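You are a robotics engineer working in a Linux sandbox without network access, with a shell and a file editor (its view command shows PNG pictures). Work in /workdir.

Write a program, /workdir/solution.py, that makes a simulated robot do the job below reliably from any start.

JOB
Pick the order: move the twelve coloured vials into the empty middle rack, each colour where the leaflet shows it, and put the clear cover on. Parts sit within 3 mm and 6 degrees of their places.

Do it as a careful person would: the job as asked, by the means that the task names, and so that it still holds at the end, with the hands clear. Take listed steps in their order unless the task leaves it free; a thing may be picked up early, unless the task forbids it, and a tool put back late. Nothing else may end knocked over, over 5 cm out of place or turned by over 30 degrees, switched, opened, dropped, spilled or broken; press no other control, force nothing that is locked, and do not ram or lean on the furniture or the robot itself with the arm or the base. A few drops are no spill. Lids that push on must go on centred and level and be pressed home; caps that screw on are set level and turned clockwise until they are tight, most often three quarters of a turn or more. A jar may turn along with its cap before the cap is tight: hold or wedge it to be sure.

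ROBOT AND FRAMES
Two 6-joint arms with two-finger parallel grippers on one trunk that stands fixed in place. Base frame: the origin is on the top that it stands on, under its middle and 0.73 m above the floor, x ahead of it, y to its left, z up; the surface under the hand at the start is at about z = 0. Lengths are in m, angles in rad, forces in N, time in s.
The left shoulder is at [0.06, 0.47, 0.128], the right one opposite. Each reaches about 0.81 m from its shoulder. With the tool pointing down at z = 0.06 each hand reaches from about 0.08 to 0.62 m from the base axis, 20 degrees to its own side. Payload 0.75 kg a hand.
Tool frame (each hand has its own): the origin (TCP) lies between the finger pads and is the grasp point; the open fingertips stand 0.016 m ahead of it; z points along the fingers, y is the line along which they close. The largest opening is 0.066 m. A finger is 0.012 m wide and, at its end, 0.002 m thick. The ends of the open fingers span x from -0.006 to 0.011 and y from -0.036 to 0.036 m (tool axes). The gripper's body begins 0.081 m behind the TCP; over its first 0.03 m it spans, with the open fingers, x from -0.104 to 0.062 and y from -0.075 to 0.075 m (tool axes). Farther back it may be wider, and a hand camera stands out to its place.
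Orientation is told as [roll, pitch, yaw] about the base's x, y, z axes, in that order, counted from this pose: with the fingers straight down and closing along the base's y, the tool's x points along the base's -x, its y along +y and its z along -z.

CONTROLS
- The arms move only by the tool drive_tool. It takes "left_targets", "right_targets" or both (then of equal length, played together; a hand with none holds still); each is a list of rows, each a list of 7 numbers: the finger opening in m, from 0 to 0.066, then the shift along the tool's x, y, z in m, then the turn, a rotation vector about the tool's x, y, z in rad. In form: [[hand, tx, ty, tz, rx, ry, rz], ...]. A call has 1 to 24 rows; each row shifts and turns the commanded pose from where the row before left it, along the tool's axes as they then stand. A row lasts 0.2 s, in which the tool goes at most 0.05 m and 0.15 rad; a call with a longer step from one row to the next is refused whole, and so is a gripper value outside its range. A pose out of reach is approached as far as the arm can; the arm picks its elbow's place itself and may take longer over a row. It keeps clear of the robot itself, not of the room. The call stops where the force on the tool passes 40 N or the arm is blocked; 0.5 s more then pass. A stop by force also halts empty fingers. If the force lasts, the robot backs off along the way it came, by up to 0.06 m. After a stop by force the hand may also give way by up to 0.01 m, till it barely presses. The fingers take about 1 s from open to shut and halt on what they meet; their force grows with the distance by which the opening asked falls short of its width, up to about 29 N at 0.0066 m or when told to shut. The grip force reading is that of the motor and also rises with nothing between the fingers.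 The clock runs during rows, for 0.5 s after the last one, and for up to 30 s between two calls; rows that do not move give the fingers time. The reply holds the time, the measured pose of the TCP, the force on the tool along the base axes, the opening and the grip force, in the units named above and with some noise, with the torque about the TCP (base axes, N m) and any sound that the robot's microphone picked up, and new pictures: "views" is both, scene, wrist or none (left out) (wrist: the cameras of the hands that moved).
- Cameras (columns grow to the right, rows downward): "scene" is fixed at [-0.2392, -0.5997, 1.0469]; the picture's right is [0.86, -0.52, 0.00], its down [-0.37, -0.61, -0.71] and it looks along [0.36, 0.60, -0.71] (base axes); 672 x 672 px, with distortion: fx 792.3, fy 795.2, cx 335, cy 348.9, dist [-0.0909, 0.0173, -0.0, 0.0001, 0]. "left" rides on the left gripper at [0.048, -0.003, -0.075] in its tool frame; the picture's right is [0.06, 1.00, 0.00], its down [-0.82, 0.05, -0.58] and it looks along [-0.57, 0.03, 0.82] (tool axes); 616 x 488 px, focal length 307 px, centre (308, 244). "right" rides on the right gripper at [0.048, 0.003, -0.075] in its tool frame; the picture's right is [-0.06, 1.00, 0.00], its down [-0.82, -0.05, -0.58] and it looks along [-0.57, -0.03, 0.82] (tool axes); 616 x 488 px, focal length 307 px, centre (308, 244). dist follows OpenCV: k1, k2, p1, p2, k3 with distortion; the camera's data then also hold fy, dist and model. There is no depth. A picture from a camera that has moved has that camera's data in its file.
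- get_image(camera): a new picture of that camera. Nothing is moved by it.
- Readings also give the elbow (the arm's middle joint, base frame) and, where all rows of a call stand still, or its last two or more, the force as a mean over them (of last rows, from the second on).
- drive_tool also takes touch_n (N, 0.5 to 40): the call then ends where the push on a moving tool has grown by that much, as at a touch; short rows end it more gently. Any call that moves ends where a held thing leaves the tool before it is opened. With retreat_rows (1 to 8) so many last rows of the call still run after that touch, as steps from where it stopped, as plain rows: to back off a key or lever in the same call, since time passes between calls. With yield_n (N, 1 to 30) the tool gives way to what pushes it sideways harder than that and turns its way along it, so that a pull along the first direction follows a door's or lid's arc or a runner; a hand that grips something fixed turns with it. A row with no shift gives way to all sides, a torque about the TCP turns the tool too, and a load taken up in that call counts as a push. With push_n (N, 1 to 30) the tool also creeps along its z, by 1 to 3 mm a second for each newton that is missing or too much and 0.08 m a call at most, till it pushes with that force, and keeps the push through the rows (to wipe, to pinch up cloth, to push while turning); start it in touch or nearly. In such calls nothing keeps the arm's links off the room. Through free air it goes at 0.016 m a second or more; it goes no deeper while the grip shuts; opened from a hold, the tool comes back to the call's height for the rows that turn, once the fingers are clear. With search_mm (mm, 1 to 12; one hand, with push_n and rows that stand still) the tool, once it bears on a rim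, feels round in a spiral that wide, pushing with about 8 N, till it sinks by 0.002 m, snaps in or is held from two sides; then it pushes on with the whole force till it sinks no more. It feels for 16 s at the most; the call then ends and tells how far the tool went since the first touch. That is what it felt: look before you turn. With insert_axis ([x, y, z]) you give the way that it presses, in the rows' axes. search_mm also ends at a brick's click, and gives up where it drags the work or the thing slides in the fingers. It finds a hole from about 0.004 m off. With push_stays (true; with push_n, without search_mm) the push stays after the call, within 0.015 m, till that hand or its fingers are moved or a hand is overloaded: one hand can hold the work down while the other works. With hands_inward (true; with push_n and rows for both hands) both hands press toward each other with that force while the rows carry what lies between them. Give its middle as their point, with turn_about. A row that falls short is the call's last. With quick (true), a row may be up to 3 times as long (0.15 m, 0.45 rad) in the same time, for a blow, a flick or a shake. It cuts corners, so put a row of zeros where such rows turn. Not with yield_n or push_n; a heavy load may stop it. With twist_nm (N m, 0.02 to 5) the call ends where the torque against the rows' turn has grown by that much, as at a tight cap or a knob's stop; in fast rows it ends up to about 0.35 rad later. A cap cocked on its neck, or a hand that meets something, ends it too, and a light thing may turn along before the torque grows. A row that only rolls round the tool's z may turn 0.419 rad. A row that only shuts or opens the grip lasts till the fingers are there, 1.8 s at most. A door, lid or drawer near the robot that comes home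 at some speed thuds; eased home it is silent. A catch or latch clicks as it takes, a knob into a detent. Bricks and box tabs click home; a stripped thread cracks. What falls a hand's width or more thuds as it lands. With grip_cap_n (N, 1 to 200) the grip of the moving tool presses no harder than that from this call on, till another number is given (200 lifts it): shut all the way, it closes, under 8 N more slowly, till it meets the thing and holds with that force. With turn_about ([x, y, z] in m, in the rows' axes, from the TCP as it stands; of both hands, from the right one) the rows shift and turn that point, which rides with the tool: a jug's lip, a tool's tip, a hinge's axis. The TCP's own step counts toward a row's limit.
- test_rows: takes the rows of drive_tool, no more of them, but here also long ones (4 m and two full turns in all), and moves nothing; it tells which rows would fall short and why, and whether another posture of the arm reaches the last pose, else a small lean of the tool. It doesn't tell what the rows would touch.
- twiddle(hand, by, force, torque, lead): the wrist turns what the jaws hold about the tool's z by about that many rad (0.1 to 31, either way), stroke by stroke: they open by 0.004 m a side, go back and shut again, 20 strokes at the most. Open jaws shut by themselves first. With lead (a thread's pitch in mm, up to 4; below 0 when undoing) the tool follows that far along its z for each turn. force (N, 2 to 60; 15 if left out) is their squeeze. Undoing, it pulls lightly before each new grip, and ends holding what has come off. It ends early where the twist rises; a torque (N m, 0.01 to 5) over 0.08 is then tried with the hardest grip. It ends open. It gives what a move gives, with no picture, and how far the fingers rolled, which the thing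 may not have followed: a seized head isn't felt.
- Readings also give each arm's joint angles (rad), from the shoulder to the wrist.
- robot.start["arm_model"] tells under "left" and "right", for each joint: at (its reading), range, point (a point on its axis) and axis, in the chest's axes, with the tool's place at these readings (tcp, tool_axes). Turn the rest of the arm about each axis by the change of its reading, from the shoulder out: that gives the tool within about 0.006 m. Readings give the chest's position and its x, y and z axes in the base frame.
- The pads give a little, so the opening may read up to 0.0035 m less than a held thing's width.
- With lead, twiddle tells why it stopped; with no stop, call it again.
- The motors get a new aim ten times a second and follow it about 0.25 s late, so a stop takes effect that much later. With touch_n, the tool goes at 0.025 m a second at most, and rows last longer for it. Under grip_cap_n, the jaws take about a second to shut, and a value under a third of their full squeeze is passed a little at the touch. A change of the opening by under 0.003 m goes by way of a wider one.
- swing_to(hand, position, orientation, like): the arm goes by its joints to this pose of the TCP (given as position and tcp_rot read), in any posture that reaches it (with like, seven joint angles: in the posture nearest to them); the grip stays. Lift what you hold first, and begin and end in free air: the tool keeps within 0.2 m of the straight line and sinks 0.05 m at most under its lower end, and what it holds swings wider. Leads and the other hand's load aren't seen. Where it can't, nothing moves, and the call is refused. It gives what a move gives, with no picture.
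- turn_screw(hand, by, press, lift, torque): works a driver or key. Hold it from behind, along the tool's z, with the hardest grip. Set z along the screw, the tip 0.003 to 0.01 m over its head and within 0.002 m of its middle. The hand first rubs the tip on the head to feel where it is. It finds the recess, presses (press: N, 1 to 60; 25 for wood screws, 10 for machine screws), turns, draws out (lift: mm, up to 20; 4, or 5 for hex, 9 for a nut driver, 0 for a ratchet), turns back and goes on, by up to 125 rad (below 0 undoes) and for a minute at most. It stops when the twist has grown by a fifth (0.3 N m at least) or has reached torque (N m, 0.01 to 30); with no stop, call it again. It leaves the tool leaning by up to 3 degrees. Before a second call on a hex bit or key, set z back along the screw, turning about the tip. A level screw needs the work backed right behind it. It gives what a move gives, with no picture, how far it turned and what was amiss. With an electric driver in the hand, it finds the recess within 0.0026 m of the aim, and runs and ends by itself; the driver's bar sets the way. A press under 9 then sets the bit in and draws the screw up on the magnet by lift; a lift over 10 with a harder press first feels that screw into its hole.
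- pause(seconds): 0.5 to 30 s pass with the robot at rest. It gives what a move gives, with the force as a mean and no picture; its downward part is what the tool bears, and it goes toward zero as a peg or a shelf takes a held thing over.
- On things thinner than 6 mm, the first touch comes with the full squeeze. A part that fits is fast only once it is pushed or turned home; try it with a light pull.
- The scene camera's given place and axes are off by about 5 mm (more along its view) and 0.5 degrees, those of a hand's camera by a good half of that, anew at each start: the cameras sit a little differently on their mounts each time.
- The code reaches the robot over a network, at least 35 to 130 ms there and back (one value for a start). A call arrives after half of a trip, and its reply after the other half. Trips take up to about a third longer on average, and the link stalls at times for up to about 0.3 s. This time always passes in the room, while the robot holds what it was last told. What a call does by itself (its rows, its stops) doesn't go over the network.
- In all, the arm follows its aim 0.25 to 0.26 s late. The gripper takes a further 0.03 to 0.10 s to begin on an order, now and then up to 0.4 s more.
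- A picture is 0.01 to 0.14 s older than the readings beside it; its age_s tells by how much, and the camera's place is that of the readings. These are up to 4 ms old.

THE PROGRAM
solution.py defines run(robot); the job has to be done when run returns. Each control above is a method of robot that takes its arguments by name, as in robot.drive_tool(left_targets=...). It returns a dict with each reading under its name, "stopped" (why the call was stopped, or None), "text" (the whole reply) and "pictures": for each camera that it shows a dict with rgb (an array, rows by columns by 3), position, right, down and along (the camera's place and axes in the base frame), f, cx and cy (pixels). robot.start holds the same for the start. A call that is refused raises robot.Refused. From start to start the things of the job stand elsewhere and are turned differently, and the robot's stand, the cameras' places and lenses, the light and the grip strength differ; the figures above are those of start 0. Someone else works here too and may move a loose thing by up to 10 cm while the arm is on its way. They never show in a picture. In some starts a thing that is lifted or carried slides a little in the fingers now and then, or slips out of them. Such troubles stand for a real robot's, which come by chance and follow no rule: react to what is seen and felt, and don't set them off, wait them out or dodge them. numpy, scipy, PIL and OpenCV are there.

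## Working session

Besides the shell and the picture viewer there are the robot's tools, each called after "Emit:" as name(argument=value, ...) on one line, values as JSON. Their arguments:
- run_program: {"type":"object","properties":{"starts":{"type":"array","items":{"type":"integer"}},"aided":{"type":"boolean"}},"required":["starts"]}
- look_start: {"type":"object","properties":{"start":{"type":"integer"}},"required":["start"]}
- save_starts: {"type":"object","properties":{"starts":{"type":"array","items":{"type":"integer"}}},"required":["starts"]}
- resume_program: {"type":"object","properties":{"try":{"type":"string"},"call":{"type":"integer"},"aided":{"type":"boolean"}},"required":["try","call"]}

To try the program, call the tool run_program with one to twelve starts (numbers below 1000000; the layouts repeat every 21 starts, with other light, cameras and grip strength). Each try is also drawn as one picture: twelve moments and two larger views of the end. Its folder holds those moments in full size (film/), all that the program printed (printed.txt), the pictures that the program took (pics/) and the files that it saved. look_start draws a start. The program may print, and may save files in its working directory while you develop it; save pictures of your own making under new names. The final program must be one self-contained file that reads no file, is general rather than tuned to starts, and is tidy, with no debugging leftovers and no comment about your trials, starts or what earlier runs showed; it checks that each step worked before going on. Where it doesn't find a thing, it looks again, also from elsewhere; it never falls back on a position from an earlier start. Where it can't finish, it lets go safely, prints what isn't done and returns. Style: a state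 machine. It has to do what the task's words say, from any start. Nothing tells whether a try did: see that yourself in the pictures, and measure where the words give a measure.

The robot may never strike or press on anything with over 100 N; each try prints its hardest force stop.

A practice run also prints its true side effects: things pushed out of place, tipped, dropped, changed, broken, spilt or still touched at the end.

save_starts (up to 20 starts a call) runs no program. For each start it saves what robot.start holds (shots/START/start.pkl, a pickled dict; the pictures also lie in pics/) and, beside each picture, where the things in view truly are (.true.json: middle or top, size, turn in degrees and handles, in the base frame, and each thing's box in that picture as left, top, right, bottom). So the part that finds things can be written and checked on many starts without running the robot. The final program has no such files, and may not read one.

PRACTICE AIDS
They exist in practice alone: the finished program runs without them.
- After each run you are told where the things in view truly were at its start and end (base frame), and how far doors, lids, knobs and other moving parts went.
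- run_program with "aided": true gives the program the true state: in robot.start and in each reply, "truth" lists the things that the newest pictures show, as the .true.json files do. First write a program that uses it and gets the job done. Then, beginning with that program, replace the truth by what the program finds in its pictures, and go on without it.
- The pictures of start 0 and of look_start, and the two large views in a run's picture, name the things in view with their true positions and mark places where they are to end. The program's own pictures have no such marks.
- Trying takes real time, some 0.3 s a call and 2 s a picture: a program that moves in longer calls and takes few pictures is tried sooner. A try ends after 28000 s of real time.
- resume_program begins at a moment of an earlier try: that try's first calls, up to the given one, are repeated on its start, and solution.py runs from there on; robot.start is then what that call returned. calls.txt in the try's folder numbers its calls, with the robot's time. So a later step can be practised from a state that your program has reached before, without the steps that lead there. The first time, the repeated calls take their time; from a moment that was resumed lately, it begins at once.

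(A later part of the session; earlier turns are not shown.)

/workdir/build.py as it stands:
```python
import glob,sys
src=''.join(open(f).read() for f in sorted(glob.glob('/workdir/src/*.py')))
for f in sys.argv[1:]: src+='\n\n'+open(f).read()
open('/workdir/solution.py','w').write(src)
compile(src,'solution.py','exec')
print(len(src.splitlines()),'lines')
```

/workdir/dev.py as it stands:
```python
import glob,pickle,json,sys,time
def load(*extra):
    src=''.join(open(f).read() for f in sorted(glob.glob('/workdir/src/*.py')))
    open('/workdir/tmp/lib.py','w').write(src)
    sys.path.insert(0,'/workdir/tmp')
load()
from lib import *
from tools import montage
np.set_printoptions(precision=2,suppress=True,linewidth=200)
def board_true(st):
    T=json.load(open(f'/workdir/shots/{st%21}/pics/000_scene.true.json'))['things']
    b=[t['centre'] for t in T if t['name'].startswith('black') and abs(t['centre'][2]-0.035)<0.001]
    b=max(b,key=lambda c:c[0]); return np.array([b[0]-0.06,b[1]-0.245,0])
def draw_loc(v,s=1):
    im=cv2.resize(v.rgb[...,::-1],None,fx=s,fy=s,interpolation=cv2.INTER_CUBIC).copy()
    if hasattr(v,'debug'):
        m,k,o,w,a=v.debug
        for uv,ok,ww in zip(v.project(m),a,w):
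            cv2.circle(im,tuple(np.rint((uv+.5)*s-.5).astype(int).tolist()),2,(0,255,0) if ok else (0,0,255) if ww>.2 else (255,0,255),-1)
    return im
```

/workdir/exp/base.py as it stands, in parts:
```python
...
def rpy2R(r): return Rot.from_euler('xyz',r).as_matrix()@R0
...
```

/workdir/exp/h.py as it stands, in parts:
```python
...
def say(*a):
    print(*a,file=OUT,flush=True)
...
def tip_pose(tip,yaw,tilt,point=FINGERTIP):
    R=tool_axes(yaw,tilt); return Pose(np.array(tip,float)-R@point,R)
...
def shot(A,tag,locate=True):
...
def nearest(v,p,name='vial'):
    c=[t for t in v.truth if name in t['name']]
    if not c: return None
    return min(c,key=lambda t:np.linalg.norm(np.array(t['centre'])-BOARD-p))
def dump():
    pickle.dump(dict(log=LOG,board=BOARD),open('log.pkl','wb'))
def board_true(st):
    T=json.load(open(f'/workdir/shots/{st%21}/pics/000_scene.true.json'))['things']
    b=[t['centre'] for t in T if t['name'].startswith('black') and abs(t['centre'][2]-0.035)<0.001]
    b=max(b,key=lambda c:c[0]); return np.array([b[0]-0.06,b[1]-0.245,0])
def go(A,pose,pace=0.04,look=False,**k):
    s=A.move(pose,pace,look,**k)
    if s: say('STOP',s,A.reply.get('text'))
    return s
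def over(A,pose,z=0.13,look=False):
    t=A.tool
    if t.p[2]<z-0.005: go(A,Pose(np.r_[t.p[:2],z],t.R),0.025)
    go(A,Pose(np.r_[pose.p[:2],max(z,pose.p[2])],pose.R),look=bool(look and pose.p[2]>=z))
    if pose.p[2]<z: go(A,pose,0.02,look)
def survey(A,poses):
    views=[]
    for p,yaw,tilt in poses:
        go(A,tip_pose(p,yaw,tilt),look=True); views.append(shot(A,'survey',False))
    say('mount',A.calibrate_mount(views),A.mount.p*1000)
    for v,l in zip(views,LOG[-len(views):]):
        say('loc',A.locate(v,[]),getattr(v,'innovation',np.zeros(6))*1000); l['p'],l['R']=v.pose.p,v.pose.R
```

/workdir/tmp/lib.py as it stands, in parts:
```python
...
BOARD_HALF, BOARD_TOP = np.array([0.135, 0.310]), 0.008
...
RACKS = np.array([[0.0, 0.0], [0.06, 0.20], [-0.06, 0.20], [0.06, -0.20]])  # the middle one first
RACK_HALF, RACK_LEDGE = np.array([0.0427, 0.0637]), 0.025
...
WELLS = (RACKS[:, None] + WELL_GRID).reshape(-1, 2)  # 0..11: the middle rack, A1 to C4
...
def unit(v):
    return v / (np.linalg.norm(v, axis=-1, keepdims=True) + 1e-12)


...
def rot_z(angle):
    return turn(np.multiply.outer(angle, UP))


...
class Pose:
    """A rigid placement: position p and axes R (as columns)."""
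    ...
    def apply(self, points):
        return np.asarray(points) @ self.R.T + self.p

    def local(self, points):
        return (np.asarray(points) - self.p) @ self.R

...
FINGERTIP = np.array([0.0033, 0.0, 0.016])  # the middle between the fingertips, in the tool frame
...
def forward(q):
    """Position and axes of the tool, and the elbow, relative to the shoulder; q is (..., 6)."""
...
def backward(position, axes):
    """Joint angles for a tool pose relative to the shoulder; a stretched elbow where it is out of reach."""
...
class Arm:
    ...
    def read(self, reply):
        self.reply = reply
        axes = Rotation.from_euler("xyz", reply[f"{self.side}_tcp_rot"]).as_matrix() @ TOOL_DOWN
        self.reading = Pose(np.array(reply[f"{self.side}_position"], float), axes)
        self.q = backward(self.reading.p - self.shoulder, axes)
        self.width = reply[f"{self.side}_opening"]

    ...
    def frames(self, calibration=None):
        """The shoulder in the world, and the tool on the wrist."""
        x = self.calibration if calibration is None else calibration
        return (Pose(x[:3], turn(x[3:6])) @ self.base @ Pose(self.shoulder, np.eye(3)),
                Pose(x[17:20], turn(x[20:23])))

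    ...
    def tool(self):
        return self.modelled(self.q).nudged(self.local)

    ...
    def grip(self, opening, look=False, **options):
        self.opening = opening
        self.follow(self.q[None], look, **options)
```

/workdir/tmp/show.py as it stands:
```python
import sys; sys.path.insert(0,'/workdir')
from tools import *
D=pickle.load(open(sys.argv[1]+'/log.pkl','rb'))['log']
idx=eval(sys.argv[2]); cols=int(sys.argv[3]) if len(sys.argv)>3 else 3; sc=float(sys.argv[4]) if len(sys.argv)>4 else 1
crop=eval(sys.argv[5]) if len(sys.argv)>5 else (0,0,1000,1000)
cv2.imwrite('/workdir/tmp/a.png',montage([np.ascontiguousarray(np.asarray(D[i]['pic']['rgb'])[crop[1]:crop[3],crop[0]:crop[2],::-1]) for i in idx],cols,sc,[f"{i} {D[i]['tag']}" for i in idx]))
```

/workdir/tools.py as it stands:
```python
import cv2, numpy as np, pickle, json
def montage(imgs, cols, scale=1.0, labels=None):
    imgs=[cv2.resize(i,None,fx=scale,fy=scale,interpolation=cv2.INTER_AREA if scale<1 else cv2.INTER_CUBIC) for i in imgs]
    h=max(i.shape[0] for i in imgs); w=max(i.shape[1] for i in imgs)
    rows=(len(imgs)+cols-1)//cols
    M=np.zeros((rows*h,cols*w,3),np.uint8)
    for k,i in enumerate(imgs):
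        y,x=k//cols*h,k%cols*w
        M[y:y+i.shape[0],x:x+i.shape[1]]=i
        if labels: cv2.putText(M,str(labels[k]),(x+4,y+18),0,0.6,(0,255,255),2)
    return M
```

```bash
cd /workdir && cat > tmp/lag2.py <<'EOF'
import sys,glob; sys.path.insert(0,'exp')
from base import *; from kin import *
np.set_printoptions(precision=1,suppress=True,linewidth=250)
d=pickle.load(open('runs/005_start3/log.pkl','rb'))
G={}
for l in d['log'][1:]:
    s=l['side']; r=l['r']
    qc=ik(s,l['cp'],l['cR']); q=ik(s,np.array(r[s+'_position']),rpy2R(r[s+'_tcp_rot']))
    J=np.array(r[s+'_joint angles'])
    G.setdefault(l['tag'],[]).append(np.r_[qc,q,np.array(r[s+'_position'])-l['cp'],J])
J0=G['lag0'][0][15:]; print(np.round(J0*1000),np.round(G['lag0'][0][6:12]*1000)); print(d['log'][5]['r']['text'])
for j in (0,2,4):
    X=np.array(G['j%d'%j]); print('joint',j)
    for i in (0,1,3,4,5,6): print('  J%d'%i,np.round((X[:,15+i]-J0[i])*1000).astype(int))
    for i in range(3): print('  ','xyz'[i],X[:,12+i]*1000)
EOF
python3 tmp/lag2.py
```

```text
[1033.  365.    0. 1319.  -82. 1269.  456.] [-1033.   560.  1125.    83.  1267.  -457.]
time: 7.5
left_position: [0.331, 0.0512, 0.1543]
left_tcp_rot: [-0.004, -0.206, -0.595]
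left_wrist_force: [-1.0, 1.9, 0.9]
left_torque: [0.1, 0.09, 0.01]
left_opening: 0.0659
left_grip_force: 0.1
left_joint angles: [1.03, 0.368, 0.0, 1.325, -0.087, 1.262, 0.452]
left_elbow: [0.1441, 0.3301, 0.386]
right_position: [0.2492, -0.4, 0.2495]
right_tcp_rot: [0.009, -0.002, -0.001]
right_wrist_force: [2.8, 1.6, 0.9]
right_torque: [0.0, -0.2, 0.0]
right_opening: 0.0659
right_grip_force: 0.0
right_joint angles: [0.347, -0.52, 0.0, 1.986, 0.007, 1.67, 0.349]
right_elbow: [-0.032, -0.503, 0.4181]
left joints allow a turn about the tool's z of: [3.491, -2.618]
chest position: [0.0001, 0.0, 0.1279]
chest axes: [[1.0, 0.0, 0.0], [0.0, 1.0, 0.0], [0.0, 0.0, 1.0]]
joint 0
  J0 [  0   0  -2  -3  -5  -7  -8 -10 -14 -15 -17 -21 -21 -21 -21 -19 -17 -14 -12 -10  -7  -5  -3   0]
  J1 [ 2  3  3  3  3  3  5  5  9  9  9  9 10 10 10 10 12 12 12 12 12 12 12 12]
  J3 [0 4 6 6 6 6 7 7 7 7 7 6 6 6 6 4 2 2 2 2 2 2 2 2]
  J4 [ -2  -5  -5  -5  -5  -7  -7  -7  -7  -7  -7  -7  -7  -7  -7  -7  -7  -7  -7  -9  -9  -9  -9 -11]
  J5 [ -4  -7  -7  -7  -7 -12 -14 -14 -11  -9  -9  -9  -9  -9  -7  -7  -5  -5  -5  -5  -5  -5  -5  -5]
  J6 [-2 -2 -2 -4 -6 -4 -4 -4 -4 -4 -4 -6 -6 -6 -6 -2 -2 -2 -2 -2  1  1  1  1]
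   x [-1.1 -1.8 -2.1 -2.4 -2.5 -1.5 -1.8 -1.9 -1.9 -1.3 -1.9 -1.2 -0.4  0.6  1.2  1.1  1.2  1.2  1.6  1.4  0.8  0.9  1.3  0.5]
   y [-0.6 -1.  -1.1 -1.  -1.1 -1.8 -1.8 -1.8 -0.9 -0.8 -1.1 -0.9 -0.3  0.1  0.9  0.8  0.8  0.4  0.3  0.5 -0.  -0.1  0.2 -0.2]
   z [6.5 5.  4.5 4.3 4.  3.9 3.6 3.6 1.6 1.3 1.3 1.2 1.1 1.2 1.1 1.3 1.1 1.2 1.  1.1 1.2 1.2 1.1 1. ]
joint 2
  J0 [2 0 0 0 0 0 0 0 0 0 0 0 0 0 0 0 0 0 0 0 0 0 0 0]
  J1 [28 28 26 26 26 26 26 24 24 24 24 24 24 22 22 22 22 22 22 22 22 22 22 22]
  J3 [ 9 14 14 20 23 27 27 37 37 44 44 51 51 49 39 35 34 30 27 20 13 13  9  7]
  J4 [-9 -7 -7 -7 -7 -9 -9 -9 -9 -9 -9 -9 -9 -9 -9 -9 -9 -9 -9 -9 -9 -9 -9 -9]
  J5 [ -9 -11  -5  -9 -11 -11 -11 -14 -14 -14 -12 -12  -9  -9  -4  -4  -5  -5  -5  -4  -4  -5  -5  -5]
  J6 [0 0 0 0 0 0 0 0 0 0 0 0 0 0 0 0 0 0 0 0 0 0 0 0]
   x [ 0.2  0.4  0.3  0.3  0.6  0.7  1.1  0.4  0.9  0.7  1.1  0.9  0.2 -0.3 -0.2  0.  -0.3 -0.2 -0.2 -0.2  0.4  0.2 -0.2 -0.4]
   y [-0.6 -0.8 -0.6 -0.9 -1.3 -1.2 -1.9 -1.1 -2.  -0.9 -1.5 -1.5 -0.3  0.7  0.3  0.1  0.6  0.8  0.3  0.4 -0.3  0.1  0.5  0.7]
   z [-7.7 -7.2 -5.8 -6.  -5.7 -5.4 -4.3 -6.  -4.6 -5.4 -4.1 -4.5 -5.7 -6.8 -4.7 -4.4 -5.5 -5.7 -5.5 -4.8 -3.7 -4.8 -5.1 -5.7]
joint 4
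  J0 [0 0 0 0 0 0 0 0 0 0 0 0 0 0 0 2 2 2 2 2 2 2 2 2]
  J1 [22 22 22 22 22 21 21 21 21 21 21 21 21 21 21 21 19 19 19 19 19 19 19 19]
  J3 [7 6 6 6 6 6 6 6 6 6 6 6 6 6 6 6 6 6 6 4 4 4 4 4]
  J4 [ -9  -9  -9  -9  -9 -11 -11  -7  -7  -9  -9 -11 -11 -11 -11 -11 -11 -11 -11 -11 -11 -11 -11 -11]
  J5 [ -5   0   0   2  12  12  12  21  21  30  30  40  37  37  35  35  21  21  17  12   9   9   5 -11]
  J6 [0 0 0 0 0 0 0 0 0 0 0 0 0 0 0 0 1 1 1 1 1 1 1 1]
   x [-0.   0.1  0.5  0.7  0.4  0.7  1.1  0.2  0.5  0.5  0.8  0.4  0.3 -0.1 -0.3 -0.7  0.4  0.  -0.3 -0.1  0.1 -0.2 -0.4  0.5]
   y [-0.1  0.1 -0.5 -1.  -0.  -0.6 -1.3 -0.6 -1.2 -0.2 -0.9  0.1  0.4  0.8  1.1  1.7 -0.1  0.5  0.7  0.6  0.3  0.9  1.2 -0.5]
   z [-5.4 -5.1 -4.9 -4.7 -4.6 -4.3 -4.2 -4.4 -4.1 -4.1 -3.9 -3.8 -3.7 -3.8 -3.7 -3.7 -3.5 -3.5 -3.4 -3.4 -3.5 -3.5 -3.5 -2.8]
```

```bash
cd /workdir && cat > exp/e5.py <<'EOF'
import os
ST=int(os.getcwd().split('start')[-1])
BOARD=board_true(0)
def nudge(A,shift):
    pose=Pose(*forward(A.command)[:2]); sh,_=A.frames()
    d=sh.R.T@shift
    n=int(np.linalg.norm(d)/0.01)+1
    r=A.robot.drive_tool(**{A.side+'_targets':[[A.opening,*map(float,pose.R.T@d/n),0,0,0]]*n},views='none'); A.read(r)
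    A.command=backward(pose.p+d,pose.R)
def trial(A,P,hold,mode):
    go(A,P(0.10)); go(A,P(0.075),0.012); go(A,P(0.062),0.012)
    out=[]
    def miss(z): return P(z).apply(hold)-A.tool.apply(hold)
    def rt(m):
        u=unit((A.tool.p-A.frames()[0].p)*[1,1,0]); return np.array([m@u,np.cross(u,m)[2],m[2]])*1000
    out.append(rt(miss(0.062)))
    for k in range(5):
        z=0.06
        m=miss(z)
        if mode==0: go(A,P(z))
        elif mode==1: nudge(A,m*[1,1,0])
        elif mode==2: nudge(A,m*[1,1,0]+[0,0,-0.003])
        elif mode==3: nudge(A,m*[1.3,1.3,0])
        out.append(rt(miss(z)))
    nudge(A,np.array([0,0,-0.006])); out.append(rt(miss(z)))
    out=np.array(out); say('mode',mode,'rad',out[:,0],'tan',out[:,1],'z',out[:,2].round(0))
def pick(A,xy,top,yaw,tilt,depth,cap=None):
    P=lambda z:tip_pose([xy[0],xy[1],z],yaw,tilt)
    A.opening=0.026
    over(A,P(top+0.02),look=True); shot(A,'hover')
    go(A,P(top+0.004),0.012)
    for k in range(3): nudge(A,(P(0).apply(FINGERTIP)-A.tool.apply(FINGERTIP))*[1,1,0])
    for k in range(3): nudge(A,(P(top-depth).apply(FINGERTIP)-A.tool.apply(FINGERTIP)))
    A.grip(0.0,look=True); v=shot(A,'shut')
    hold=A.tool.local([xy[0],xy[1],top-0.048]); say('foot in hand',hold*1000); hold[1]=0
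    go(A,P(top+0.04),0.01,look=True); v=shot(A,'lift')
    return hold
def run(robot):
    L,R=Arm(robot,'left'),Arm(robot,'right')
    L.base=R.base=Pose(-BOARD,np.eye(3))
    try:
        go(R,tip_pose([-0.04,-0.42,0.2],0.5,0))
        survey(L,[([0.0,0.25,0.2],-0.3,0),([-0.1,0.2,0.18],-0.6,-0.1),([-0.06,0.3,0.18],-1.0,0),([-0.03,0.05,0.15],-0.9,0.15)])
        if ST==0:
            hold=np.array([0.0033,0,0.05])
            for rep in range(2):
              for well,yaw,tilt in ((0,-0.9,0),(7,-1.0,0.2),(9,-0.7,0.1)):
                for mode in range(4):
                    trial(L,lambda z:tip_pose([*WELLS[well],z],yaw,tilt,hold),hold,mode)
        else:
            A=L; depth=0.011 if ST==21 else 0.019
            hold=pick(L,np.array([0.323,0.275])-BOARD[:2],0.059,-0.7,0,depth)
            for off in ((0,0),(2,0),(0,2),(-2,0),(0,-2),(2,2),(3,0),(0,3),(-3,0),(0,-3),(4,0),(0,-4),(5,0),(7,0)):
                w=WELLS[5]+np.array(off)/1000
                P=lambda z:tip_pose([*w,z],-0.9,0,hold)
                over(A,P(0.055),look=True); v=shot(A,'above')
                go(A,P(0.040),0.012)
                for k in range(4): nudge(A,(P(0).apply(hold)-A.tool.apply(hold))*[1,1,0])
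                tr=[A.tool.apply(hold)-np.r_[WELLS[5],0]]; F=[]
                for k in range(4):
                    nudge(A,np.array([0,0,-0.006])); tr.append(A.tool.apply(hold)-np.r_[WELLS[5],0]); F.append(A.reply['left_wrist_force'][2])
                v=shot(A,'in'); t=nearest(v,A.tool.p)
                say('OFF',off,(np.array(tr)*1000).round(1).tolist(),F,t['tilt'],A.tool.local(np.array(t['centre'])-BOARD)*1000)
                go(A,P(0.05),0.01)
    except Exception: say(traceback.format_exc())
    finally: dump()
EOF
python3 build.py exp/h.py exp/e5.py
```

```text
676 lines
```

Emit:
run_program(starts=[0,21,42], aided=true)

```text
start 0: the program ran to its end; ended at 206 s after 221 calls; force stops 0; side effects: none; picture: runs/008_start0/film.png
truly, at the start (base frame, m): red capped vial middle [0.433, 0.291, 0.024], turned -55.0 degrees; black capped vial middle [0.35, 0.335, 0.035], turned -76.0 degrees; green capped vial middle [0.449, 0.23, 0.006], turned 87.0 degrees; yellow capped vial middle [0.323, 0.275, 0.035], turned -68.0 degrees; yellow capped vial middle [0.257, 0.335, 0.035], turned -139.0 degrees; green capped vial middle [0.131, 0.345, 0.006], turned -92.0 degrees; red capped vial middle [0.18, 0.414, 0.024], turned 42.0 degrees; black capped vial middle [0.203, 0.245, 0.035], turned -88.0 degrees; black capped vial middle [0.375, -0.032, 0.032], turned -75.0 degrees; red capped vial middle [0.363, -0.187, 0.032], turned 175.0 degrees; green capped vial middle [0.309, 0.0, 0.032], turned 124.0 degrees; yellow capped vial middle [0.386, 0.019, 0.032], turned 111.0 degrees; clear rack cover middle [0.2, -0.083, 0.038], turned -29.0 degrees; white capped vial middle [0.35, -0.065, 0.035], turned -94.0 degrees; white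 capped vial middle [0.323, -0.095, 0.035], turned -132.0 degrees; white capped vial middle [0.377, -0.065, 0.035], turned -35.0 degrees
truly, at the end (base frame, m): red capped vial middle [0.433, 0.291, 0.024], turned -55.0 degrees; black capped vial middle [0.35, 0.335, 0.035], turned -76.0 degrees; green capped vial middle [0.449, 0.23, 0.006], turned 87.0 degrees; yellow capped vial middle [0.323, 0.275, 0.035], turned -68.0 degrees; yellow capped vial middle [0.257, 0.335, 0.035], turned -139.0 degrees; green capped vial middle [0.131, 0.345, 0.006], turned -92.0 degrees; red capped vial middle [0.18, 0.414, 0.024], turned 42.0 degrees; black capped vial middle [0.203, 0.245, 0.035], turned -88.0 degrees; black capped vial middle [0.375, -0.032, 0.032], turned -75.0 degrees; red capped vial middle [0.363, -0.187, 0.032], turned 175.0 degrees; green capped vial middle [0.309, 0.0, 0.032], turned 124.0 degrees; yellow capped vial middle [0.386, 0.019, 0.032], turned 111.0 degrees; clear rack cover middle [0.2, -0.083, 0.038], turned -29.0 degrees; twelve well dispatch rack middle [0.29, 0.09, 0.021], turned -90.0 degrees; picking board middle [0.29, 0.09, 0.007], turned -90.0 degrees; white capped vial middle [0.23, 0.245, 0.035], turned -64.0 degrees

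start 21: the program ran to its end; ended at 182 s after 212 calls; force stops 0; side effects: pick vial a2 is still touched; picture: runs/008_start21/film.png
truly, at the start (base frame, m): red capped vial middle [0.433, 0.291, 0.024], turned -55.0 degrees; black capped vial middle [0.35, 0.335, 0.035], turned -76.0 degrees; green capped vial middle [0.449, 0.23, 0.006], turned 87.0 degrees; yellow capped vial middle [0.323, 0.275, 0.035], turned -68.0 degrees; yellow capped vial middle [0.257, 0.335, 0.035], turned -139.0 degrees; green capped vial middle [0.131, 0.345, 0.006], turned -92.0 degrees; red capped vial middle [0.18, 0.414, 0.024], turned 42.0 degrees; black capped vial middle [0.203, 0.245, 0.035], turned -88.0 degrees; black capped vial middle [0.375, -0.032, 0.032], turned -75.0 degrees; red capped vial middle [0.363, -0.187, 0.032], turned 175.0 degrees; green capped vial middle [0.309, 0.0, 0.032], turned 124.0 degrees; yellow capped vial middle [0.386, 0.019, 0.032], turned 111.0 degrees; clear rack cover middle [0.2, -0.083, 0.038], turned -29.0 degrees; white capped vial middle [0.35, -0.065, 0.035], turned -94.0 degrees; white capped vial middle [0.323, -0.095, 0.035], turned -132.0 degrees; white capped vial middle [0.377, -0.065, 0.035], turned -35.0 degrees
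truly, at the end (base frame, m): red capped vial middle [0.433, 0.291, 0.024], turned -55.0 degrees; black capped vial middle [0.349, 0.336, 0.035], turned -76.0 degrees; green capped vial middle [0.449, 0.23, 0.006], turned 87.0 degrees; yellow capped vial middle [0.292, 0.112, 0.069], turned -85.0 degrees; yellow capped vial middle [0.257, 0.335, 0.035], turned -139.0 degrees; green capped vial middle [0.131, 0.345, 0.006], turned -92.0 degrees; red capped vial middle [0.18, 0.414, 0.024], turned 42.0 degrees; black capped vial middle [0.203, 0.245, 0.035], turned -88.0 degrees; black capped vial middle [0.375, -0.032, 0.032], turned -75.0 degrees; red capped vial middle [0.363, -0.187, 0.032], turned 175.0 degrees; green capped vial middle [0.309, 0.0, 0.032], turned 124.0 degrees; yellow capped vial middle [0.386, 0.019, 0.032], turned 111.0 degrees; clear rack cover middle [0.2, -0.083, 0.038], turned -29.0 degrees; twelve well dispatch rack middle [0.29, 0.091, 0.021], turned -90.0 degrees; picking board middle [0.29, 0.09, 0.007], turned -90.0 degrees; white capped vial middle [0.323, 0.246, 0.035], turned -81.0 degrees

start 42: the program ran to its end; ended at 204 s after 212 calls; force stops 0; side effects: pick vial a2 is still touched; picture: runs/008_start42/film.png
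truly, at the start (base frame, m): red capped vial middle [0.433, 0.291, 0.024], turned -55.0 degrees; black capped vial middle [0.35, 0.335, 0.035], turned -76.0 degrees; green capped vial middle [0.449, 0.23, 0.006], turned 87.0 degrees; yellow capped vial middle [0.323, 0.275, 0.035], turned -68.0 degrees; yellow capped vial middle [0.257, 0.335, 0.035], turned -139.0 degrees; green capped vial middle [0.131, 0.345, 0.006], turned -92.0 degrees; red capped vial middle [0.18, 0.414, 0.024], turned 42.0 degrees; black capped vial middle [0.203, 0.245, 0.035], turned -88.0 degrees; black capped vial middle [0.375, -0.032, 0.032], turned -75.0 degrees; red capped vial middle [0.363, -0.187, 0.032], turned 175.0 degrees; green capped vial middle [0.309, 0.0, 0.032], turned 124.0 degrees; yellow capped vial middle [0.386, 0.019, 0.032], turned 111.0 degrees; clear rack cover middle [0.2, -0.083, 0.038], turned -29.0 degrees; white capped vial middle [0.35, -0.065, 0.035], turned -94.0 degrees; white capped vial middle [0.323, -0.095, 0.035], turned -132.0 degrees; white capped vial middle [0.377, -0.065, 0.035], turned -35.0 degrees
truly, at the end (base frame, m): black capped vial middle [0.349, 0.336, 0.035], turned -76.0 degrees; yellow capped vial middle [0.297, 0.112, 0.075], turned -88.0 degrees; yellow capped vial middle [0.257, 0.335, 0.035], turned -139.0 degrees; green capped vial middle [0.131, 0.345, 0.006], turned -92.0 degrees; red capped vial middle [0.18, 0.414, 0.024], turned 42.0 degrees; black capped vial middle [0.203, 0.245, 0.035], turned -88.0 degrees; black capped vial middle [0.375, -0.032, 0.032], turned -75.0 degrees; red capped vial middle [0.363, -0.187, 0.032], turned 175.0 degrees; green capped vial middle [0.309, 0.0, 0.032], turned 124.0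 degrees; yellow capped vial middle [0.386, 0.019, 0.032], turned 111.0 degrees; clear rack cover middle [0.2, -0.083, 0.038], turned -29.0 degrees; twelve well dispatch rack middle [0.289, 0.102, 0.024], turned -89.0 degrees; picking board middle [0.29, 0.09, 0.007], turned -90.0 degrees; white capped vial middle [0.323, 0.246, 0.035], turned -81.0 degrees; white capped vial middle [0.23, 0.245, 0.035], turned -64.0 degrees; white capped vial middle [0.376, 0.246, 0.035], turned -147.0 degrees
```

```bash
cd /workdir && grep -h -A5 Traceback runs/008*/out.txt; grep mode runs/008_start0/out.txt | sort -s -k2,2; grep -h -e OFF -e foot -e STOP runs/008_start21/out.txt runs/008_start42/out.txt
```

```text
mode 0 rad [ 1.33  0.5   0.15  1.65  2.31  0.83 -2.79] tan [ 1.24  0.63 -0.54 -0.51  0.97 -0.03  0.46] z [0. 2. 2. 2. 2. 1. 1.]
mode 0 rad [-0.57 -0.25  1.3   0.72 -0.07  0.11 -2.71] tan [-0.99 -0.28 -0.7  -0.81 -0.2   1.02  1.15] z [0. 1. 2. 2. 1. 1. 0.]
mode 0 rad [ 0.63 -0.15 -0.14  0.22  1.59  1.47 -1.61] tan [-0.24 -0.85 -0.55 -0.44 -0.07 -0.69  0.38] z [ 0. -0.  1.  2.  1.  1.  1.]
mode 0 rad [ 0.42  0.21  0.81  1.22  1.09 -0.01 -4.85] tan [ 0.38  0.88  0.02 -0.69  0.25  0.54  2.01] z [ 1.  1.  1.  1.  1. -1.  1.]
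mode 0 rad [-0.29  0.16  0.54  3.58  0.77 -1.2  -4.45] tan [-1.36 -1.73 -2.29 -0.14  0.7   0.48  0.53] z [-1.  2.  2.  3.  2.  1. -0.]
mode 0 rad [-0.72 -0.8  -0.35  0.89  0.32  0.3   0.14] tan [ 0.42  0.46  0.44  1.52  0.78 -1.58 -1.67] z [ 2.  1.  1.  2.  1. -0.  3.]
mode 1 rad [ 0.73  0.74  1.01  1.01  0.98 -0.2  -2.44] tan [-0.89 -0.69  0.46  0.46  0.26  0.52  0.45] z [-1. -2. -1. -0.  1.  2.  4.]
mode 1 rad [ 0.01 -0.08  0.05  0.05  0.51  0.6  -0.23] tan [-2.36  0.55  0.59  0.58  0.62  0.57  0.81] z [-3. -3. -3. -3. -2. -2.  2.]
mode 1 rad [ 0.34  0.25  0.47  0.61  0.61  1.02 -2.38] tan [-0.02 -0.48 -0.58 -0.61 -0.61 -0.75 -0.33] z [-2. -3. -3. -1. -1. -0.  4.]
mode 1 rad [ 0.22  0.6   0.27  0.29  0.33  0.59 -1.93] tan [-0.36 -0.46 -0.14 -1.22 -1.31 -1.15 -0.95] z [-0. -1.  0.  0.  1.  2.  4.]
mode 1 rad [ 1.48  1.39  0.73 -0.34 -0.88 -1.07 -3.6 ] tan [ 0.74  0.38 -0.95 -0.83 -0.76 -0.95 -0.96] z [-2. -3. -1. -2. -2. -2. -1.]
mode 1 rad [-1.45  1.38  1.54  1.59  1.12 -1.22 -3.18] tan [ 0.33  0.25 -0.07 -0.13  0.18  0.14  0.22] z [0. 2. 2. 2. 4. 3. 5.]
mode 2 rad [-1.19  0.29 -0.34 -0.56  0.53 -0.08  0.15] tan [ 0.36  0.05  0.01  0.03  0.04 -0.15 -0.1 ] z [ 0.  3.  5.  7. 10. 14. 19.]
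mode 2 rad [-1.23 -0.07  0.51  0.58 -0.44  0.25  1.23] tan [ 1.5  -0.72 -1.04 -0.87 -0.85  0.04  0.48] z [ 0.  2.  5.  8. 11. 14. 20.]
mode 2 rad [ 0.04  0.72  0.42  0.19 -0.16 -0.39 -1.47] tan [ 0.48  0.36 -0.74 -0.97 -0.95 -0.45 -0.48] z [ 1.  2.  5.  7. 10. 13. 19.]
mode 2 rad [-0.74 -1.05 -0.74  1.38  0.52 -0.45 -1.97] tan [ 0.31  0.52  0.39  0.56 -1.07 -1.23 -1.09] z [ 0.  2.  5.  9. 13. 16. 20.]
mode 2 rad [-0.71  0.57 -0.56 -0.45 -0.4   0.35 -0.51] tan [ 0.27  0.45  0.34  0.41  0.22 -0.54 -0.38] z [ 2.  3.  4.  7. 11. 13. 19.]
mode 2 rad [-0.65 -0.51  0.17 -0.17  0.71  0.01 -1.29] tan [ 1.08 -0.18 -0.73 -0.81 -0.74 -0.61 -0.5 ] z [-2. -0.  3.  6.  9. 12. 18.]
mode 3 rad [ 0.83  0.92  1.19  1.26  0.1  -0.09 -3.97] tan [-0.17 -0.3  -0.06 -0.19 -0.15 -0.17 -0.02] z [-1. -1.  1.  2.  4.  4.  6.]
mode 3 rad [-0.22  0.22  0.07  0.2   0.43  0.47 -1.54] tan [ 1.02  0.38  0.04 -0.32 -0.41 -0.73 -0.68] z [ 1. -0.  0.  2.  2.  3.  6.]
mode 3 rad [-0.21 -0.07 -0.06  0.11  0.11  0.11 -1.08] tan [ 0.07  0.11  0.1  -0.05 -0.06 -0.06 -0.  ] z [-1. -2. -2. -1. -1. -1.  3.]
mode 3 rad [-0.08  0.01  0.15  0.35  0.53  0.2  -2.29] tan [-0.19 -0.29 -0.27 -0.27 -0.54 -0.45  0.56] z [-3. -4. -4. -3. -2. -2.  2.]
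mode 3 rad [-0.75  0.62  0.85  0.91  0.94 -0.49 -3.03] tan [ 0.08 -0.01  0.04 -0.13 -0.19 -0.11  0.08] z [-0. -1. -0.  1.  2.  3.  4.]
mode 3 rad [-1.15  0.53  0.62  0.71  0.85  1.37 -1.49] tan [ 0.09 -0.52 -0.57 -0.62 -0.68 -0.38  0.44] z [-0. -0. -0. -0.  0.  2.  5.]
foot in hand [ 3.35  0.7  51.01]
OFF (0, 0) [[-0.8, 1.1, 35.4], [0.6, -0.9, 32.8], [0.3, -1.4, 29.8], [0.7, -2.2, 22.6], [0.6, -2.0, 16.7]] [2.5, 7.4, 3.3, 2.6] 1 [ 3.21  0.26 27.03]
OFF (2, 0) [[1.5, 1.0, 38.0], [2.8, -1.1, 35.2], [2.6, -2.1, 31.9], [4.4, -5.2, 31.4], [3.2, -3.9, 18.4]] [3.1, 6.9, 14.5, 4.0] 8 [ 6.69 -0.04 25.54]
OFF (0, 2) [[-0.1, 2.5, 37.4], [0.6, 1.5, 33.4], [0.9, 0.5, 27.9], [0.9, 0.5, 21.9], [0.5, 0.4, 15.9]] [3.7, 1.9, 2.9, 3.9] 1 [ 4.13 -0.21 26.21]
OFF (-2, 0) [[-1.4, 1.2, 36.5], [-0.3, -0.4, 34.4], [0.5, -1.9, 31.7], [2.6, -5.6, 31.3], [4.3, -7.6, 30.0]] [2.2, 9.7, 16.0, 18.5] 3 [ 5.17  0.39 23.84]
OFF (0, -2) [[-0.2, -1.0, 35.8], [0.9, -3.1, 32.2], [2.2, -3.0, 27.6], [2.4, -2.9, 21.6], [2.5, -3.1, 15.3]] [3.2, 6.1, 3.5, 3.5] 5 [ 4.81  0.08 23.22]
OFF (2, 2) [[0.8, 3.3, 36.0], [1.7, 1.5, 32.8], [3.1, -0.9, 28.8], [1.5, -2.0, 22.6], [1.3, -1.5, 16.8]] [2.2, 4.6, 3.1, 3.1] 3 [ 5.2  -0.25 23.63]
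OFF (3, 0) [[3.2, -0.4, 35.5], [4.5, -2.1, 33.1], [5.5, -3.8, 29.9], [7.2, -6.8, 29.8], [9.7, -10.2, 29.0]] [2.1, 7.3, 13.4, 18.2] 8 [ 7.12  0.06 22.92]
OFF (0, 3) [[0.4, 4.4, 35.9], [1.3, 2.4, 32.1], [1.7, 1.5, 28.2], [0.6, -0.9, 22.8], [0.3, -0.7, 16.5]] [2.7, 4.8, 3.7, 3.9] 1 [ 5.29 -0.37 23.49]
OFF (-3, 0) [[-2.6, -0.4, 33.8], [-1.4, -2.9, 30.7], [-0.3, -4.6, 28.8], [2.1, -7.7, 28.2], [4.2, -11.6, 27.9]] [1.6, 9.3, 16.2, 22.3] 7 [ 6.51  0.09 21.74]
OFF (0, -3) [[-0.8, -1.9, 35.3], [0.9, -3.8, 31.8], [1.1, -4.5, 27.3], [3.3, -7.5, 27.1], [5.7, -10.2, 26.3]] [3.3, 8.9, 15.2, 18.3] 7 [ 6.56 -0.08 20.21]
OFF (4, 0) [[3.3, 0.4, 39.4], [3.8, -1.1, 35.3], [3.4, -1.2, 29.6], [2.7, -2.4, 23.5], [2.0, -2.8, 17.0]] [3.5, 2.9, 3.8, 2.9] 4 [ 6.43 -0.22 20.18]
OFF (0, -4) [[0.3, -3.8, 35.9], [1.8, -6.2, 32.4], [2.1, -6.9, 27.4], [3.1, -8.6, 26.2], [4.7, -11.3, 25.9]] [1.6, 2.3, 11.5, 15.1] 5 [ 5.75  0.43 19.59]
OFF (5, 0) [[4.3, 0.7, 36.5], [5.1, -0.6, 33.4], [5.5, -1.2, 27.0], [6.8, -3.6, 25.5], [4.0, -3.6, 15.9]] [4.2, 3.1, 12.4, 3.6] 7 [ 6.63  0.45 19.09]
OFF (7, 0) [[7.5, 0.9, 38.4], [8.8, -1.0, 34.1], [8.3, -1.0, 27.4], [9.1, -2.2, 24.7], [11.3, -6.1, 24.4]] [3.0, 2.1, 11.6, 16.4] 7 [ 6.13 -0.18 18.3 ]
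foot in hand [ 3.04  0.34 42.63]
OFF (0, 0) [[-1.0, 0.0, 37.6], [-0.3, -1.2, 34.1], [0.3, -0.5, 29.8], [0.3, -0.9, 22.0], [0.5, -1.2, 15.4]] [3.8, 6.6, 2.9, 2.9] 1 [ 2.58  0.22 18.8 ]
OFF (2, 0) [[2.4, 0.4, 33.7], [1.8, -1.5, 32.2], [3.0, -3.8, 25.8], [3.1, -4.0, 21.0], [3.8, -5.1, 19.2]] [5.0, 3.4, 4.0, 11.3] 11 [ 5.53  0.34 18.46]
OFF (0, 2) [[1.0, 2.2, 34.5], [2.0, 0.6, 31.5], [2.1, -1.8, 28.5], [1.9, -1.1, 21.4], [1.4, -1.3, 14.8]] [1.2, 3.6, 2.8, 3.7] 4 [ 3.68  1.12 18.72]
OFF (-2, 0) [[-1.7, 0.8, 38.0], [0.2, -0.9, 34.2], [0.6, 0.4, 30.9], [0.4, 0.3, 22.1], [0.3, 0.2, 16.1]] [2.5, 6.7, 2.3, 3.1] 2 [ 3.08  0.63 18.4 ]
OFF (0, -2) [[-0.1, -0.6, 35.6], [0.8, -2.3, 32.8], [2.8, -5.2, 32.4], [4.9, -8.3, 32.5], [6.2, -8.7, 29.5]] [2.0, 14.4, 18.3, 21.2] 6 [ 5.22  0.36 14.98]
OFF (2, 2) [[1.7, 2.3, 40.2], [1.6, 2.6, 35.4], [1.7, 1.8, 29.6], [2.5, 0.2, 28.1], [3.5, -5.1, 24.1]] [3.8, 2.0, 11.2, 7.9] 12 [ 5.5   0.42 13.56]
OFF (3, 0) [[3.7, 1.1, 38.9], [4.1, 0.2, 35.5], [4.1, 0.2, 28.7], [1.2, -1.0, 23.1], [1.8, -0.8, 16.6]] [2.4, 3.1, 1.8, 3.0] 2 [ 4.63  0.79 13.88]
OFF (0, 3) [[0.1, 2.9, 36.3], [1.6, 0.2, 34.1], [2.2, -0.7, 28.7], [1.0, -1.3, 23.2], [1.0, -0.8, 16.3]] [3.6, 2.4, 2.7, 2.9] 2 [ 3.74  0.6  13.97]
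OFF (-3, 0) [[-3.1, 0.8, 36.6], [-2.1, -0.8, 33.6], [-1.1, -0.3, 27.3], [-0.7, -0.2, 20.8], [-0.9, 0.2, 15.1]] [2.4, 2.0, 2.0, 3.7] 2 [ 5.29  0.65 12.82]
OFF (0, -3) [[-0.7, -2.6, 35.8], [-0.0, -4.0, 32.1], [1.4, -5.7, 31.4], [3.3, -8.4, 30.6], [5.3, -11.5, 29.2]] [2.1, 14.1, 17.8, 19.7] 13 [ 4.74  0.45 10.75]
OFF (4, 0) [[3.5, 1.0, 39.6], [4.6, -0.8, 36.6], [4.3, -0.7, 30.1], [5.3, -2.3, 29.5], [7.2, -5.0, 28.6]] [2.2, 2.5, 12.9, 16.9] 13 [6.13 1.38 9.65]
OFF (0, -4) [[-0.4, -3.1, 37.0], [0.4, -5.5, 32.3], [0.7, -5.7, 27.9], [2.3, -8.0, 27.2], [3.8, -10.7, 26.2]] [2.8, 8.7, 13.2, 17.7] 22 [5.85 0.99 9.06]
OFF (5, 0) [[4.7, 1.1, 35.7], [6.0, -1.3, 33.4], [6.1, -2.1, 28.4], [5.3, -3.8, 24.9], [4.4, -5.7, 22.9]] [1.5, 3.7, 5.0, 13.3] 25 [5.75 0.55 8.54]
OFF (7, 0) [[6.6, 1.0, 36.3], [7.5, -0.7, 33.4], [8.1, -1.8, 28.2], [5.5, -4.0, 24.5], [3.9, -5.0, 18.9]] [2.5, 3.0, 7.3, 6.2] 27 [6.53 1.32 8.97]
```

```bash
cd /workdir && python3 tmp/show.py runs/007_start0 "[-8,-7,-6,-4,-3,-1]" 3 1
```

```text
(no output)
```

View /workdir/tmp/a.png

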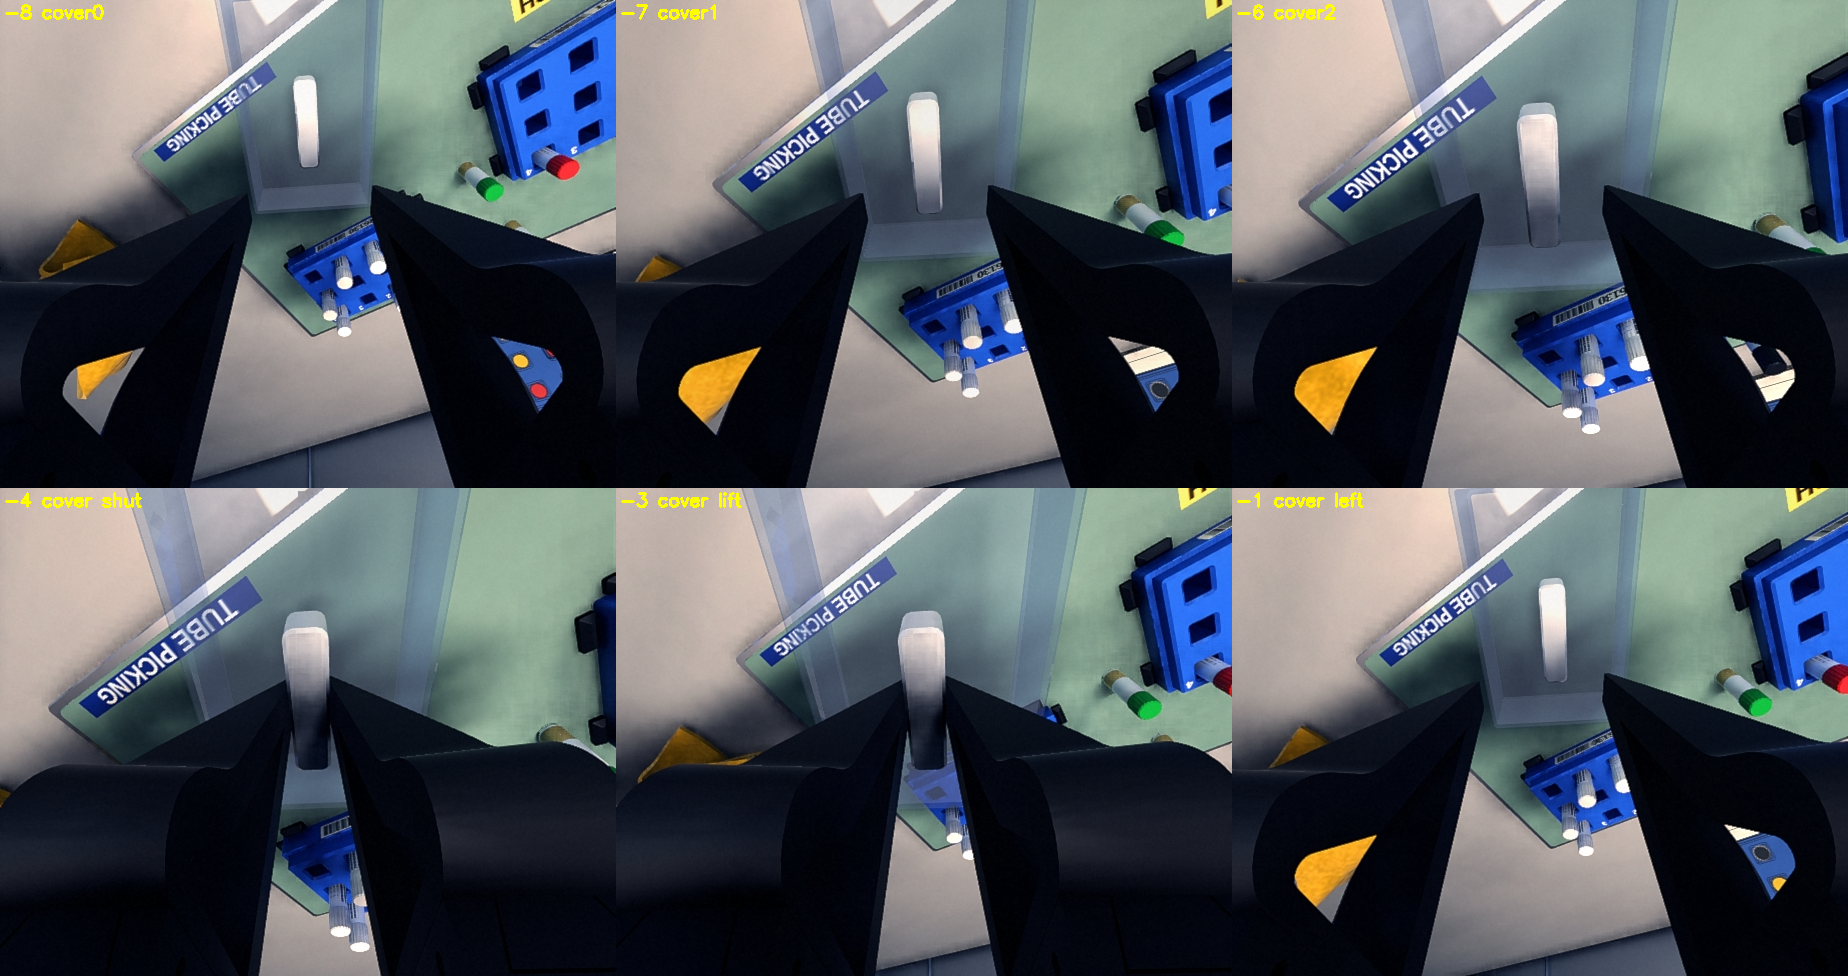

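```bash
cd /workdir && cat > tmp/truth.py <<'EOF'
import sys; sys.path.insert(0,'/workdir')
from dev import *
import re
def truth(st):
    out=[]
    for s in (st%21,st%21+21):
      for c in ('scene','left','right'):
        try: T=json.load(open(f'/workdir/shots/{s}/pics/000_{c}.true.json'))['things']
        except FileNotFoundError: continue
        for t in T:
            p=np.array(t['centre'])-board_true(st)
            if not any(o['name']==t['name'] and np.linalg.norm(o['p']-p)<0.004 for o in out): out.append(dict(t,p=p))
    return out
if __name__=='__main__':
    im=np.full((1100,700,3),255,np.uint8)
    px=lambda p:(int(300+p[0]*1000),int(550-p[1]*1000))
    cv2.rectangle(im,px(-BOARD_HALF),px(BOARD_HALF),(0,128,0))
    for r in RACKS: cv2.rectangle(im,px(r-RACK_HALF),px(r+RACK_HALF),(255,0,0))
    C=dict(red=(0,0,255),yellow=(0,200,220),green=(0,160,0),black=(0,0,0))
    for st in range(21):
        T=truth(st); n=0
        for t in T:
            c=t['name'].split()[0]
            if 'vial' in t['name'] and c in C:
                n+=1; cv2.circle(im,px(t['p']),6 if t['tilt']>20 else 4,C[c],1 if t['tilt']>20 else -1)
            if 'cover' in t['name']:
                cv2.polylines(im,[np.int32([px(t['p'][:2]+rot_z(np.radians(t['yaw']))[:2,:2]@[a*.064,b*.043]) for a,b in ((1,1),(1,-1),(-1,-1),(-1,1))])],True,(200,200,200))
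        print(st,board_true(st)[:2],n,[(t['name'][:8],(t['p']*1000).round().tolist(),t['yaw'],t['tilt']) for t in T if 'vial' not in t['name'] and ('cover' in t['name'])])
    cv2.imwrite('tmp/a.png',im)
EOF
python3 tmp/truth.py
```

```text
0 [0.29 0.09] 12 [('clear ra', [-90.0, -173.0, 38.0], -29.0, 0)]
1 [ 0.34 -0.11] 12 [('clear ra', [-60.0, -200.0, 38.0], -90.0, 0)]
2 [ 0.34 -0.11] 12 [('clear ra', [-95.0, -185.0, 38.0], 100.0, 0)]
3 [ 0.34 -0.06] 12 [('clear ra', [-90.0, -242.0, 38.0], -179.0, 0)]
4 [0.29 0.04] 12 [('clear ra', [-77.0, -161.0, 38.0], 161.0, 0)]
5 [0.34 0.04] 12 [('clear ra', [-137.0, -196.0, 37.0], 72.0, 7)]
6 [ 0.34 -0.01] 12 [('clear ra', [-79.0, -174.0, 38.0], -6.0, 0)]
7 [ 0.34 -0.06] 12 [('clear ra', [-83.0, -181.0, 38.0], -98.0, 0)]
8 [0.29 0.04] 12 [('clear ra', [-107.0, -166.0, 38.0], 142.0, 0)]
9 [ 0.34 -0.06] 12 [('clear ra', [-104.0, -192.0, 38.0], -82.0, 0)]
10 [0.29 0.09] 12 [('clear ra', [-127.0, -253.0, 36.0], -92.0, 6)]
11 [ 0.34 -0.01] 12 [('clear ra', [-105.0, -213.0, 38.0], -85.0, 0)]
12 [0.34 0.09] 12 [('clear ra', [-128.0, -214.0, 38.0], 117.0, 0)]
13 [ 0.34 -0.06] 12 [('clear ra', [-152.0, -193.0, 36.0], -5.0, 5)]
14 [0.29 0.04] 12 [('clear ra', [-164.0, -175.0, 35.0], -63.0, 5)]
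15 [ 0.34 -0.06] 12 [('clear ra', [-92.0, -207.0, 38.0], 142.0, 0)]
16 [ 0.34 -0.01] 12 [('clear ra', [-84.0, -251.0, 38.0], -111.0, 0)]
17 [0.34 0.09] 12 [('clear ra', [-80.0, -200.0, 38.0], 57.0, 0)]
18 [0.29 0.04] 12 [('clear ra', [-92.0, -253.0, 38.0], -153.0, 0)]
19 [0.34 0.09] 11 [('clear ra', [-89.0, -242.0, 38.0], 33.0, 0)]
20 [0.29 0.09] 12 [('clear ra', [-113.0, -258.0, 38.0], -155.0, 0)]
```

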